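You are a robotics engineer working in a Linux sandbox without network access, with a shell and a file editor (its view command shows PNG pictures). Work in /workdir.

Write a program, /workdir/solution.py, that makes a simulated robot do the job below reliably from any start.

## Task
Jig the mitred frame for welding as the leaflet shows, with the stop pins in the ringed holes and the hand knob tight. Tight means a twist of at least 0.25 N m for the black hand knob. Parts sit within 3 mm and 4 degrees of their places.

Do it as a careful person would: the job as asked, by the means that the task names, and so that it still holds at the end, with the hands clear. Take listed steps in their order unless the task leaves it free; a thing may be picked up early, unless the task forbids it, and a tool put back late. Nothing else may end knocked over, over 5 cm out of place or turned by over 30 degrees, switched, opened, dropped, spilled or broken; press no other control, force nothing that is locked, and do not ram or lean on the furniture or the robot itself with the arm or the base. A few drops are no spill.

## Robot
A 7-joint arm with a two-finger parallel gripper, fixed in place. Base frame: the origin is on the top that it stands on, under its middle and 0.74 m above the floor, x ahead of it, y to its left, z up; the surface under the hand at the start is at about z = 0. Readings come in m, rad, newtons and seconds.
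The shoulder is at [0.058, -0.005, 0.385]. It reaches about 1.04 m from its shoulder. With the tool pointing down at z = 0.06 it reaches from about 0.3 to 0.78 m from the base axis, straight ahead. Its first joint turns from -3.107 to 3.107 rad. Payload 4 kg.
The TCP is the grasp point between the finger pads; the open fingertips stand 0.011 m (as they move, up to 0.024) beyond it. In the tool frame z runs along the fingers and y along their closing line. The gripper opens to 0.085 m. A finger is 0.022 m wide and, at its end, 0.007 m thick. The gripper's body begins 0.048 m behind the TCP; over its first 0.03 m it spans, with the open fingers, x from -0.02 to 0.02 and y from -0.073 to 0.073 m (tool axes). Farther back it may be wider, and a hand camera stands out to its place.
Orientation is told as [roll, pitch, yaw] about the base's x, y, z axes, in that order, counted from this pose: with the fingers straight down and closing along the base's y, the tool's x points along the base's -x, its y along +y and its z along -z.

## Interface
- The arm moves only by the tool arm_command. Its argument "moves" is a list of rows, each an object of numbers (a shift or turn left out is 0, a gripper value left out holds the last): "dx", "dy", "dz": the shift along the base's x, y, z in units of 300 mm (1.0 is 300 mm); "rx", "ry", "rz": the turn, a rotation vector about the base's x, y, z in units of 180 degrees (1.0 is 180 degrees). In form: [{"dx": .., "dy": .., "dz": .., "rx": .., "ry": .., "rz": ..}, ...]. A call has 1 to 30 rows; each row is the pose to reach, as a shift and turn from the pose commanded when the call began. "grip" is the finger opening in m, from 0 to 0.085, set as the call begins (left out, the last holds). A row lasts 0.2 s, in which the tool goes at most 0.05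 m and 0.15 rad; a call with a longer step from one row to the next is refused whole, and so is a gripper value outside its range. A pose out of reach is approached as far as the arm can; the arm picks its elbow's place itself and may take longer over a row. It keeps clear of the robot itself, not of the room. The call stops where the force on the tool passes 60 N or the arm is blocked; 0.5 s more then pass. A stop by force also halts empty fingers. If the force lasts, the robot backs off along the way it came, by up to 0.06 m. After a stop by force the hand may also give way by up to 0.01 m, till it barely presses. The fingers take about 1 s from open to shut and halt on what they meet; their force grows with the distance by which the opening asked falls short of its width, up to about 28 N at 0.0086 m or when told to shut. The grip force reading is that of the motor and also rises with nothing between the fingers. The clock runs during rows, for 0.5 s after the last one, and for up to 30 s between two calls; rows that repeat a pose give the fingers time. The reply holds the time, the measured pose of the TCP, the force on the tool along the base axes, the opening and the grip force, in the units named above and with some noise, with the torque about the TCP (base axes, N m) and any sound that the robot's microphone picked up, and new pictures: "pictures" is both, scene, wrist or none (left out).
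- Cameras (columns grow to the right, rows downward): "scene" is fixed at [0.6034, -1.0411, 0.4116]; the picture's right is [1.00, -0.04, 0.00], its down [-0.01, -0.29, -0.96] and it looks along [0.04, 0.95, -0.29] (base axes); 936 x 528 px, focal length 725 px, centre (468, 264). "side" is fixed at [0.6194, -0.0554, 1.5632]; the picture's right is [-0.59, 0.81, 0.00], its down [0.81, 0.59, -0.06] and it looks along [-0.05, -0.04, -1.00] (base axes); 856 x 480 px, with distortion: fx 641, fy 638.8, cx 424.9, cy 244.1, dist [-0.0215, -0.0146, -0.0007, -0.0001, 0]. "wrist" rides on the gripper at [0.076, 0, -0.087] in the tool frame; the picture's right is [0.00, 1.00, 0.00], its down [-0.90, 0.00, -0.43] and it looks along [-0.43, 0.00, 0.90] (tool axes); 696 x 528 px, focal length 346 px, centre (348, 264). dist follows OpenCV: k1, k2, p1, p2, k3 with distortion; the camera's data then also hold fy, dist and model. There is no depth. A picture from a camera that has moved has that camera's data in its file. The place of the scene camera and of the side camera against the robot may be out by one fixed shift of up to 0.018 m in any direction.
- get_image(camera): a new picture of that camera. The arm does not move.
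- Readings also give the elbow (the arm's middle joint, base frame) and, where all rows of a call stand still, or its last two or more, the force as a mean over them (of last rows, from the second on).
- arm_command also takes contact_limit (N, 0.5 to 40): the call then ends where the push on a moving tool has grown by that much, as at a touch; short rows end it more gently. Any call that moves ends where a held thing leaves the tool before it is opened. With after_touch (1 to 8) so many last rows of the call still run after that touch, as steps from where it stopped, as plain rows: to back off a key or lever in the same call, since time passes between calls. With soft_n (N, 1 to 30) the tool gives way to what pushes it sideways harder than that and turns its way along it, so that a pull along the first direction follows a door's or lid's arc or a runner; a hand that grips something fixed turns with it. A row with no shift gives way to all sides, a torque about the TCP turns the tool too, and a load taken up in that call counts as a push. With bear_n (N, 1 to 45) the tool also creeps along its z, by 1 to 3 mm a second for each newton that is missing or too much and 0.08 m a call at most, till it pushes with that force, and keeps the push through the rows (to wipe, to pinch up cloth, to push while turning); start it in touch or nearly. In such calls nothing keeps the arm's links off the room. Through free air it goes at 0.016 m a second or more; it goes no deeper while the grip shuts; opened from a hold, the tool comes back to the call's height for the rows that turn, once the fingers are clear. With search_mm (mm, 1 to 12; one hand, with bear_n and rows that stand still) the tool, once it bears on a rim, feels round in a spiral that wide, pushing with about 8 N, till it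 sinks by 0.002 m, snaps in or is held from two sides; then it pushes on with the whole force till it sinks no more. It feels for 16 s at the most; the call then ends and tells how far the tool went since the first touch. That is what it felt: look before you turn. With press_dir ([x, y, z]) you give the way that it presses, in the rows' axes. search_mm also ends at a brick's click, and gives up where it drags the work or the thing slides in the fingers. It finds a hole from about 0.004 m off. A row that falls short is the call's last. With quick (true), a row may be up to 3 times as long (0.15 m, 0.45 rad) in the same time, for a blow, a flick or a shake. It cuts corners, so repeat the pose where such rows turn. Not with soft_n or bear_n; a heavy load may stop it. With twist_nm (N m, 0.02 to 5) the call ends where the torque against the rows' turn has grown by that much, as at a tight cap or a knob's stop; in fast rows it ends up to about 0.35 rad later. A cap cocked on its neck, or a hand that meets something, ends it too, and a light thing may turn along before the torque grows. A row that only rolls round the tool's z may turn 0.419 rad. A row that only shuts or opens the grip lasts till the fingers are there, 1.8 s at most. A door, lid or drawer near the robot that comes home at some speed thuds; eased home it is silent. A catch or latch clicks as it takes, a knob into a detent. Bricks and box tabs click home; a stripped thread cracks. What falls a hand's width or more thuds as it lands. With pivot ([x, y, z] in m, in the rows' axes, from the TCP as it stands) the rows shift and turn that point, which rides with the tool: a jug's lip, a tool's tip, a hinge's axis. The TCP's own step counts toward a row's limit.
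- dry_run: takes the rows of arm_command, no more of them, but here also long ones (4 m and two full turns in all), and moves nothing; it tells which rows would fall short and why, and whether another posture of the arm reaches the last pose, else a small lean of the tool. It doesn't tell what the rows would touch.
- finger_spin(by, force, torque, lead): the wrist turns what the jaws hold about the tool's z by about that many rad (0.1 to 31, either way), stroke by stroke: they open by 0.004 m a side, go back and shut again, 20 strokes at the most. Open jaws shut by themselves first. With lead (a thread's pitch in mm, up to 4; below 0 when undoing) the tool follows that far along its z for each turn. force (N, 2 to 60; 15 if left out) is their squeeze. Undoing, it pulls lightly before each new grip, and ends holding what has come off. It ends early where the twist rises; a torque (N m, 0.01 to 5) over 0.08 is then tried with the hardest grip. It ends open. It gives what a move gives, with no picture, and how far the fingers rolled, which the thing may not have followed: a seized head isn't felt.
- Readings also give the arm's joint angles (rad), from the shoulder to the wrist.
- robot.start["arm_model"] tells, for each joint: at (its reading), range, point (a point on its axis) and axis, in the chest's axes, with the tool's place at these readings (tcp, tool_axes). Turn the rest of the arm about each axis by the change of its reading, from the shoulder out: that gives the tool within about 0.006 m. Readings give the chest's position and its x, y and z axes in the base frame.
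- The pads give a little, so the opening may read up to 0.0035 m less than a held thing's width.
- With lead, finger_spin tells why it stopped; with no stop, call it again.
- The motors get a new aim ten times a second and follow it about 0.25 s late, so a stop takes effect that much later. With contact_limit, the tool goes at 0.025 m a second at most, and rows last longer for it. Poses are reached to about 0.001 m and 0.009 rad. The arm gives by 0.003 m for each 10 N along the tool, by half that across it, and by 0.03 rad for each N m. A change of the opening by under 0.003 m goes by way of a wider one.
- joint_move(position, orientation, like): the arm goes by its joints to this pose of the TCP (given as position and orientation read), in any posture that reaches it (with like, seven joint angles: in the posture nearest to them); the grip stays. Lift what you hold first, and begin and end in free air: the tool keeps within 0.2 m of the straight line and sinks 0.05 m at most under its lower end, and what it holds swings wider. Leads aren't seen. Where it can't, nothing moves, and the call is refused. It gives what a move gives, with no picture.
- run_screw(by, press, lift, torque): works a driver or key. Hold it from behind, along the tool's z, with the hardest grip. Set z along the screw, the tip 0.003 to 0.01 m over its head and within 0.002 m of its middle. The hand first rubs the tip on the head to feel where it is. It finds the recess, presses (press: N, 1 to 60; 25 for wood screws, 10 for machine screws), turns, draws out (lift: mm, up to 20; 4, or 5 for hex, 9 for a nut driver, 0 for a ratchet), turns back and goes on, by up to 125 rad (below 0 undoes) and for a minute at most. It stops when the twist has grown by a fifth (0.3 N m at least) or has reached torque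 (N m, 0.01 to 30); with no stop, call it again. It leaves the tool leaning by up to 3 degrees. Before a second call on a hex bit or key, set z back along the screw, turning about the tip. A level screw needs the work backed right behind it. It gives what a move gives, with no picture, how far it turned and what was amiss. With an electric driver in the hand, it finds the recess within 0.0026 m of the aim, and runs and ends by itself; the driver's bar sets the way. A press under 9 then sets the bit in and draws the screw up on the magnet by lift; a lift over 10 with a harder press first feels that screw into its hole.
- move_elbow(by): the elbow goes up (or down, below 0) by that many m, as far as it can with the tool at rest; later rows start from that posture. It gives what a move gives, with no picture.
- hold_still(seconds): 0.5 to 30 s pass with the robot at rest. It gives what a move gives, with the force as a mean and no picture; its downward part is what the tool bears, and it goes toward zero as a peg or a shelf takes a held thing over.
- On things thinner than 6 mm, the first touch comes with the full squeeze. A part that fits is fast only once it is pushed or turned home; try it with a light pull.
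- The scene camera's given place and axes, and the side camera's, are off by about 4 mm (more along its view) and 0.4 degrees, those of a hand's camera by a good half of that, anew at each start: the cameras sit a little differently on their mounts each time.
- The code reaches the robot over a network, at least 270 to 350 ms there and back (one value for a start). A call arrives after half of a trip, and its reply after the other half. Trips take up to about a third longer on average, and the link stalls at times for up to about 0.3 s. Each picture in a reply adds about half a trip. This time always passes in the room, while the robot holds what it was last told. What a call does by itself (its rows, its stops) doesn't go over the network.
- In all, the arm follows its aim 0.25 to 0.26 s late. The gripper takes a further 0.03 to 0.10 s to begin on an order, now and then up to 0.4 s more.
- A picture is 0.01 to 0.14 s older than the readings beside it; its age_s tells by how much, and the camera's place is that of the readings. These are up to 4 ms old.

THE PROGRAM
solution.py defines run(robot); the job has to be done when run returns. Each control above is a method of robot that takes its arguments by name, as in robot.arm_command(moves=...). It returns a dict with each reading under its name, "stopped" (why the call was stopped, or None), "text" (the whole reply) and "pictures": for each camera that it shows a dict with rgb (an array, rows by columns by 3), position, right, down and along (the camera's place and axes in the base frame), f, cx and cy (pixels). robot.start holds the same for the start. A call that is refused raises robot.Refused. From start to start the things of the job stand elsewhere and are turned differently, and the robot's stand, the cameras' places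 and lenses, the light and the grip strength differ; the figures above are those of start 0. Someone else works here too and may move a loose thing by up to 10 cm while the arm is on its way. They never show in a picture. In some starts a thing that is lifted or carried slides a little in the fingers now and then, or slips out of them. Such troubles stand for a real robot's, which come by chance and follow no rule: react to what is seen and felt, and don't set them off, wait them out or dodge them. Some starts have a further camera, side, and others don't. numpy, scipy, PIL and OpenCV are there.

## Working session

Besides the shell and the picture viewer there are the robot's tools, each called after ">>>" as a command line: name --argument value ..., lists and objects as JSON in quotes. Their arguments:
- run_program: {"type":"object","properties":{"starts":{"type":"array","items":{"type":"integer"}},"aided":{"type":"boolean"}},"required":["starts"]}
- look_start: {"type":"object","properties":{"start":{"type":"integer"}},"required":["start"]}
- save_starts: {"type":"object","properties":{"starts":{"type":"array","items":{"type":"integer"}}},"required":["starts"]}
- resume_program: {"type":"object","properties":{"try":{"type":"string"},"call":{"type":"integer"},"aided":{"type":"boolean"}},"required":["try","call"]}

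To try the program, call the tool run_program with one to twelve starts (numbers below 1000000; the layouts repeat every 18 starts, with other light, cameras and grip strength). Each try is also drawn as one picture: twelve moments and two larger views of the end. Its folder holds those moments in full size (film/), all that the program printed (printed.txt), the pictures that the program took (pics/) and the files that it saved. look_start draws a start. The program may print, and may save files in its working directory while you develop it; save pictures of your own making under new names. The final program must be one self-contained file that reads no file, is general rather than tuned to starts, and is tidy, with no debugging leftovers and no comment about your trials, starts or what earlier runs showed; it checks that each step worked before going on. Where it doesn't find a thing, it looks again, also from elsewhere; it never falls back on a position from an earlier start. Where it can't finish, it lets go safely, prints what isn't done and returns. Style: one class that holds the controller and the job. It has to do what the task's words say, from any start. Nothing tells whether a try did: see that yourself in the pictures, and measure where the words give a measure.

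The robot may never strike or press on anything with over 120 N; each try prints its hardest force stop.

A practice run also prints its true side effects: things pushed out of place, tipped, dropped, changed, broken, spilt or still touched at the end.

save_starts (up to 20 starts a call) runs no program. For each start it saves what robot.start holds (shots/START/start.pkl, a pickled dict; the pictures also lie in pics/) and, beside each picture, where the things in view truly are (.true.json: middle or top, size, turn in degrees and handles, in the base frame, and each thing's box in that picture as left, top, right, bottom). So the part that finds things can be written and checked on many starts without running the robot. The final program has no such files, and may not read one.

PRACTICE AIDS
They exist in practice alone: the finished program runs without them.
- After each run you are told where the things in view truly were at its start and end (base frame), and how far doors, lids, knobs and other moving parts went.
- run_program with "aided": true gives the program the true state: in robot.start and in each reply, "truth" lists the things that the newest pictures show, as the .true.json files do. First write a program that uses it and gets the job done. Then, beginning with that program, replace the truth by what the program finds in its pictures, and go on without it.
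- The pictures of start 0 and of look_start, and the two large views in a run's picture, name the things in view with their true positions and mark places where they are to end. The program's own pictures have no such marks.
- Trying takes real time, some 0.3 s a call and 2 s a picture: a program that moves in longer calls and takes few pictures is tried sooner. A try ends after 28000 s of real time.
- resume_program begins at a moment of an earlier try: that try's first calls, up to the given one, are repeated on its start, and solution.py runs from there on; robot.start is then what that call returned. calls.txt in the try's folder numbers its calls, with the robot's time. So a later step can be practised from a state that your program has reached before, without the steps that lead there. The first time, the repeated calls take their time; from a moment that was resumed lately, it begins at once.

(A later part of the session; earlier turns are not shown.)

```bash
cd /workdir && cat hooks.py build.py tmp/ed.py tmp/p1.py tmp/st.py tmp/show.sh; ls tmp runs; nproc; free -g
```

```text
# ======== development hooks (not part of the final program)
import pickle as _pk, time as _tm, copy as _cp, traceback as _tb
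np.set_printoptions(suppress=True, linewidth=250, precision=1)
_f = open('dev.txt', 'w', buffering=1)
_S = SimpleNamespace(n=0, calls=0, truth=[], t0=_tm.time())
def _say(J, *a): print(f"[{J.reading['time_s']:6.1f} c{_S.calls} v{_S.n}]", *a, file=_f)
def _mm(v): return '(' + ','.join(f'{x * 1000:.1f}' for x in v) + ')'
def _vs(J, kind, pose):
    T = [t for t in _S.truth if kind in t['name'].split()]
    if not T: return ''
    t = min(T, key=lambda t: np.linalg.norm(t['centre'] - pose[:3, 3]))
    return (f"err{_mm((pose[:3, 3] - t['centre']) @ (pose[:3, :3] if kind in TUBES else np.eye(3)))} tilt {np.degrees(np.arccos(np.clip(pose[2, 2], -1, 1))):.0f}/{t['tilt']}"
            + (f" dyaw {(np.degrees(heading(pose[:3, 0])) - t['yaw'] + 90) % 180 - 90:.1f}" if kind in ('long', 'short', 'bridge') else ''))
class _Robot:
    def __init__(s, r): s._r, s.start, s.Refused = r, r.start, r.Refused
    def __getattr__(s, n):
        def g(**kw):
            _S.calls += 1
            r = getattr(s._r, n)(**kw)
            if r.get('pictures') and 'truth' in r: _S.truth = r['truth']
            if n == 'dry_run' and 'would fall short' in r: print('      dry:', r['would fall short'][:170], file=_f)
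            elif n != 'dry_run' and (r['stopped'] or any(k.startswith('out of') for k in r)):
                print(f'      c{_S.calls} {n}', {k: v for k, v in kw.items() if k != 'moves'}, str(r['stopped'] or [r[k] for k in r if k.startswith('out of')])[:90], 'F', r['contact_force'], 'w', r['width'], file=_f)
            return r
        return g
def _hook(name, after, before=None):
    f = getattr(FrameJigger, name)
    def g(J, *a, **k):
        b = before(J, *a, **k) if before else None
        r = f(J, *a, **k)
        after(J, r, b, *a, **k)
        return r
    setattr(FrameJigger, name, g)
def _view(J, v, b):
    _S.n += 1
    st = {k: x for k, x in vars(J).items() if k not in ('robot', 'reading')}
    with open('views.pkl', 'ab') as f:
        _pk.dump((_S.n, _S.calls, {k: getattr(v, k) for k in ('hand', 'f', 'centre', 'opening')}, cv2.imencode('.png', v.rgb)[1] if False else None, st, _S.truth,
                  {k: x for k, x in J.reading.items() if k not in ('pictures', 'truth', 'text')}), f)
_hook('take_view', _view)
_hook('survey', lambda J, r, b: _say(J, 'survey', len(J.parts), 'plate', _mm(J.plate[:3, 3]), f'{np.degrees(heading(J.plate[:3, 0])):.2f}', 'mount', J.mount[:3, 3] * 1000, list(J.fixtures), [(p.kind, round(float(p.share), 2)) for p in J.parts if p.share < 0.6], 'lacks', [k for k in PARTS if J.lacking(k)]))
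_hook('inspect', lambda J, r, b, p: _say(J, 'inspect', p.kind, _mm(p.pose[:3, 3]), 'NOT FOUND' if r[0] is None else f'moved{_mm((r[0].pose - p.pose)[:3, 3])} q{r[0].share:.2f} ' + _vs(J, p.kind, r[0].pose), 'known', len(J.parts)))
_hook('plan', lambda J, r, b, p, g, u=False: _say(J, ' plan', p.kind, 'None' if r is None else f'lean{np.degrees(np.arccos(-r.tool[2, 2].clip(-1, 1))):.0f} roll{np.degrees(polar(r.tool)[5]):.0f} grip{_mm((inverse(r.start) @ r.tool)[:3, 3])} open{r.opening * 1000:.0f} slide{np.linalg.norm(r.slide) * 1000:.0f} goal{_mm(apply(inverse(J.plate), r.goal[:3, 3]))}', _vs(J, p.kind, p.pose)))
_hook('pick', lambda J, r, b, *a, **k: r is not None and _say(J, ' picked w', J.reading['width'], 'T', J.reading['ft_torque']))
_hook('see_held', lambda J, r, b: _say(J, ' held', _S.held, 'kept' if np.allclose(b, J.hold) else 'UPDATED', _vs(J, J.held.kind, J.pose @ J.hold)), lambda J: J.hold.copy())
_hook('let_go', lambda J, r, b: _say(J, ' let go', _mm(apply(inverse(J.plate), b.pose[:3, 3]))), lambda J: J.held)
_hook('check', lambda J, r, b, p: _say(J, ' check', p.kind, 'OK' if p.slot is not None else 'BAD', _mm((inverse(b) @ p.pose)[:3, 3]), f'q{p.share:.2f}', _vs(J, p.kind, p.pose)), lambda J, p: p.pose.copy())
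_hook('noted', lambda J, r, b, p, pose, q, off, s: (0 < q < 0.55 or p.kind in TUBES and len(J.open_slots('short')) + len(J.open_slots('bridge')) == 1) and _say(J, ' verify', p.kind, f'q{q:.2f} off{_mm(off)} s{s[0]:.2f}', _vs(J, p.kind, pose)))
_hook('noted2', lambda J, r, b, p, q: setattr(_S, 'held', 'none' if p is None else f'saw{_mm(difference(shift(z=0.012), p)[[0, 2]])} {np.degrees(difference(shift(z=0.012), p)[4]):.1f}deg q{q - 0.1:.2f}'))
_hook('verify', lambda J, r, b: _say(J, 'verified', [len(J.open_slots(k)) for k in PARTS]))
_hook('search', lambda J, r, b: _say(J, 'searched; lacks', [k for k in PARTS if J.lacking(k)]))
_hook('unwind', lambda J, r, b, p: _say(J, ' unwound', b), lambda J, p: J.reading['joint angles'])
class _Abort(Exception): pass
_LIMIT = SimpleNamespace(troubles=6, time=2000, seen=0)
def _guard(J):
    if _LIMIT.seen > _LIMIT.troubles or J.reading['time_s'] > _LIMIT.time: raise _Abort('dev abort')
    with open('steps.pkl', 'ab') as f:
        _pk.dump((_S.calls, J.reading['time_s'], {k: x for k, x in vars(J).items() if k not in ('robot', 'reading')}), f)
_hook('recover', lambda J, r, b: None, _guard)
_hook('drag', lambda J, r, b, p: _say(J, ' dragged', p.kind, _mm((p.pose - b)[:3, 3])), lambda J, p: p.pose.copy())
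_hook('tighten', lambda J, r, b, p: _say(J, ' tightened', _mm(apply(inverse(J.plate), p.pose[:3, 3])), J.reading['stopped']))
_init = Trouble.__init__
def _trouble(self, *a):
    _LIMIT.seen += 1; _init(self, *a); print('   TROUBLE', *a, f'c{_S.calls}', file=_f)
Trouble.__init__ = _trouble
_run = run
def run(robot):
    try: _run(_Robot(robot))
    except Exception:
        print(_tb.format_exc(), file=_f); print('EXC', _tb.format_exc().splitlines()[-1])
    print('real', round(_tm.time() - _S.t0), 'cpu', round(_tm.process_time()), 'calls', _S.calls, 'views', _S.n, file=_f)
import sys,dv
s=dv.source()
if 'final' not in sys.argv: s+=open('hooks.py').read()
for extra in sys.argv[1:]:
    if extra.endswith('.py'): s+=open(extra).read()
    if ':' in extra:
        run,call=extra.split(':')
        s+=f'''
def _resume(J):
    f = open('/workdir/runs/{run}/steps.pkl', 'rb')
    while True:
        calls, t, state = _pk.load(f)
        if calls == {call}: break
    vars(J).update(state); _S.calls += calls; _LIMIT.time += t
FrameJigger.survey = lambda J: None
FrameJigger.lay_out = lambda J: None
_init0 = FrameJigger.__init__
def _init1(J, robot):
    if 'wrist' not in (robot.start.get('pictures') or {{}}):
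        robot.start = robot.arm_command(moves=[{{}}], pictures='wrist')
    _init0(J, robot); _resume(J)
FrameJigger.__init__ = _init1
'''
open('solution.py','w').write(s); compile(s,'solution.py','exec'); print(len(dv.source().splitlines()),'lines')
A,B,C,D,E_,F,G=[f'/workdir/src/{x}.py' for x in 'a_geometry b_vision c_class d_see e_move f_look g_job'.split()]
H='/workdir/hooks.py'
def sub(f,a,b):
    s=open(f).read(); assert s.count(a)==1,(f,s.count(a),a); open(f,'w').write(s.replace(a,b))
def method(f,name,new):
    """Replace a whole method or function."""
    import re
    s=open(f).read(); m=re.search(r'^( *)def '+name+r'\(',s,re.M); assert m,(f,name)
    ind=m.group(1); rest=s[m.end():]; e=re.search(r'\n\n+(?= {0,%d}\S)'%len(ind),rest)
    end=m.end()+(e.start()+1 if e else len(rest))
    if not new.strip(): end=m.end()+(e.end() if e else len(rest))
    open(f,'w').write(s[:m.start()]+(new.strip('\n')+'\n' if new.strip() else '')+s[end:])
import sys; sys.path.insert(0,'/workdir')
from dv import *
globals().update(load())
from truth import things
START=pickle.load(open('/workdir/shots/0/start.pkl','rb'))
class Fake:
    start=START
    class Refused(Exception): pass
    def dry_run(s,moves): return {}
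def mk(kind,pose): return SimpleNamespace(kind=kind,pose=pose,slot=None,lost=False,put_off=False,dragged=False,share=1)
def put_at(J,pose):
    J.reading=dict(J.reading,position=pose[:3,3].tolist(),orientation=Rotation.from_matrix((pose@DOWN)[:3,:3]).as_euler('xyz').tolist(),width=0.04)
def synth(s):
    J=FrameJigger(Fake()); T=things(s); tp=lambda t: shift(*t['centre'])@turn(Z*np.radians(t['yaw']))
    b=[t for t in T if 'bridge' in t['name']][0]; yaw=np.radians(-45 if b['yaw']>-60 else -90)
    J.plate=shift(*b['centre'][:2],0.042)@turn(Z*yaw)@shift(0.35,0.075)
    if s==0: J.plate=shift(0.456,0.003,0.042)@turn(Z*yaw)
    base=J.plate@shift(z=-0.042)
    J.fixtures['plate']=placed(J.plate,MODELS['plate'].solids); J.fixtures['rack']=placed(base@shift(-0.298,0.06,0.011),MODELS['rack'].solids)
    lf=[t for t in T if 'leaf' in t['name']]
    L=(shift(*lf[0]['centre'][:2])@turn(Z*np.radians(lf[0]['yaw']))) if lf else base@shift(0,0.3)
    J.fixtures['leaflet']=placed(L,MODELS['leaflet'].solids); J.fixtures['wall']=placed(base,[box((-1.5,0.43,0),(1.5,0.7,1.2))])
    J.bench=cv2.convexHull(np.float32(apply(base,face(0.7,0.43,0))[:,:2]))[:,0]
    for t in T:
        for k in PARTS:
            if k in t['name'] and not (k=='pin' and 'pin' not in t['name'].split()):
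                p=tp(t)@turn(-X*np.radians(t['tilt']))
                if k in('long','short'): p[2,3]=0.0125
                J.parts.append(mk(k,p))
                if k=='bridge': J.fixtures['cradle']=placed(p,CRADLE)
    put_at(J,from_polar(0,0.35,0.2,0,0,0))
    return J
if __name__=='__main__':
  for s in map(int,sys.argv[1:]):
    J=synth(s); o=[]; t0=time.time()
    for kind in PARTS:
        how=HANDLING[kind]; todo=[p for p in J.parts if p.kind==kind]
        while todo:
            part=todo.pop(0); t=time.time()
            goals=[J.slot_pose(kind,sl)@sp for sl in J.open_slots(kind) for sp in how.slot_turns]
            plan=J.plan(part,goals,kind=='knob'); tag=''
            if plan is None and todo and not part.put_off: part.put_off=True; todo.append(part); continue
            if plan is None:
                tag='R'; plan=J.plan(part,J.free_spots(part))
            if plan is None: o.append(f'{kind}:NONE'); sl=J.open_slots(kind)[0]
            else:
                lean=np.degrees(np.arccos(-plan.tool[2,2])); g=inverse(plan.start)@plan.tool
                sl=min(J.open_slots(kind),key=lambda sl:np.linalg.norm((J.slot_pose(kind,sl)-plan.goal)[:3,3]))
                if lean>1 or tag or plan.slide.any() or plan.opening-plan.width<0.017: o.append(f"{kind}:{tag}(lean{lean:.0f} w{plan.width*1000:.0f} gap{(plan.opening-plan.width)*500:.1f} sl{np.linalg.norm(plan.slide)*1000:.0f} {time.time()-t:.1f}s)")
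            part.slot=sl; part.pose=J.slot_pose(kind,sl)
    print(s,f'{time.time()-t0:.0f}s',' '.join(o))
from vw import *
G=dv.load(); globals().update(G)
class Fake:
    class Refused(Exception): pass
    def dry_run(s,moves): return {}
def at_view(r,n):
    it=[i for i in stream(r) if i[0]==n][0]; J=state(G,it); J.robot=Fake(); return J
#!/bin/bash
# usage: show.sh run [from-time]
grep -v "the force on the tool changed\|move_elbow" runs/$1/dev.txt | sed 's/; the commanded pos.* F/ F/; s/ (1 is at the shoulder)//; s/another posture of the arm reaches the last pose/other posture/' | uniq | cut -c1-190
runs:
002_start1
003_start0
004_start1
005_start1
006_start1
007_start1
008_start1
009_start0
009_start4
009_start5
009_start7
010_start18
010_start19
010_start20
010_start21
010_start22
010_start23
010_start24
010_start25
010_start26
011_start19
011_start21
011_start22
011_start28
012_start21
012_start22
013_start21
013_start22
014_start18
014_start23

tmp:
c1.py
c2.py
c3.py
c4.py
cal1.pkl
e1.py
e10.py
e11.py
e2.py
e3.py
e4.py
e5.py
e6.py
e7.py
e8.py
e9.py
ed.py
h1.py
h2.py
h3.py
h4.py
k1.py
k2.py
k3.py
m.jpg
m2.jpg
m_scene_0.jpg
m_scene_1.jpg
m_scene_2.jpg
m_side_0.jpg
m_side_1.jpg
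m_side_2.jpg
m_wrist_0.jpg
m_wrist_1.jpg
m_wrist_2.jpg
o.png
o2.png
p1.py
p2.py
p3.py
p4.py
p5.py
p6.py
p7.py
r1.py
r2.py
r3.py
s1.py
show.sh
src_v1
st.py
t1.py
t2.py
t3.py
t4.npy
t4.py
t5.py
t6.py
t7.py
v1.py
v2.py
v3.py
v4.py
v5.py
v6.py
v7.py
v8.py
v9.py
vw.py
world18.pkl
world19.pkl
world20.pkl
world21.pkl
world22.pkl
world23.pkl
world24.pkl
world25.pkl
world26.pkl
2
               total        used        free      shared  buff/cache   available
Mem:               3           0           3           0           0           3
Swap:              0           0           0
```

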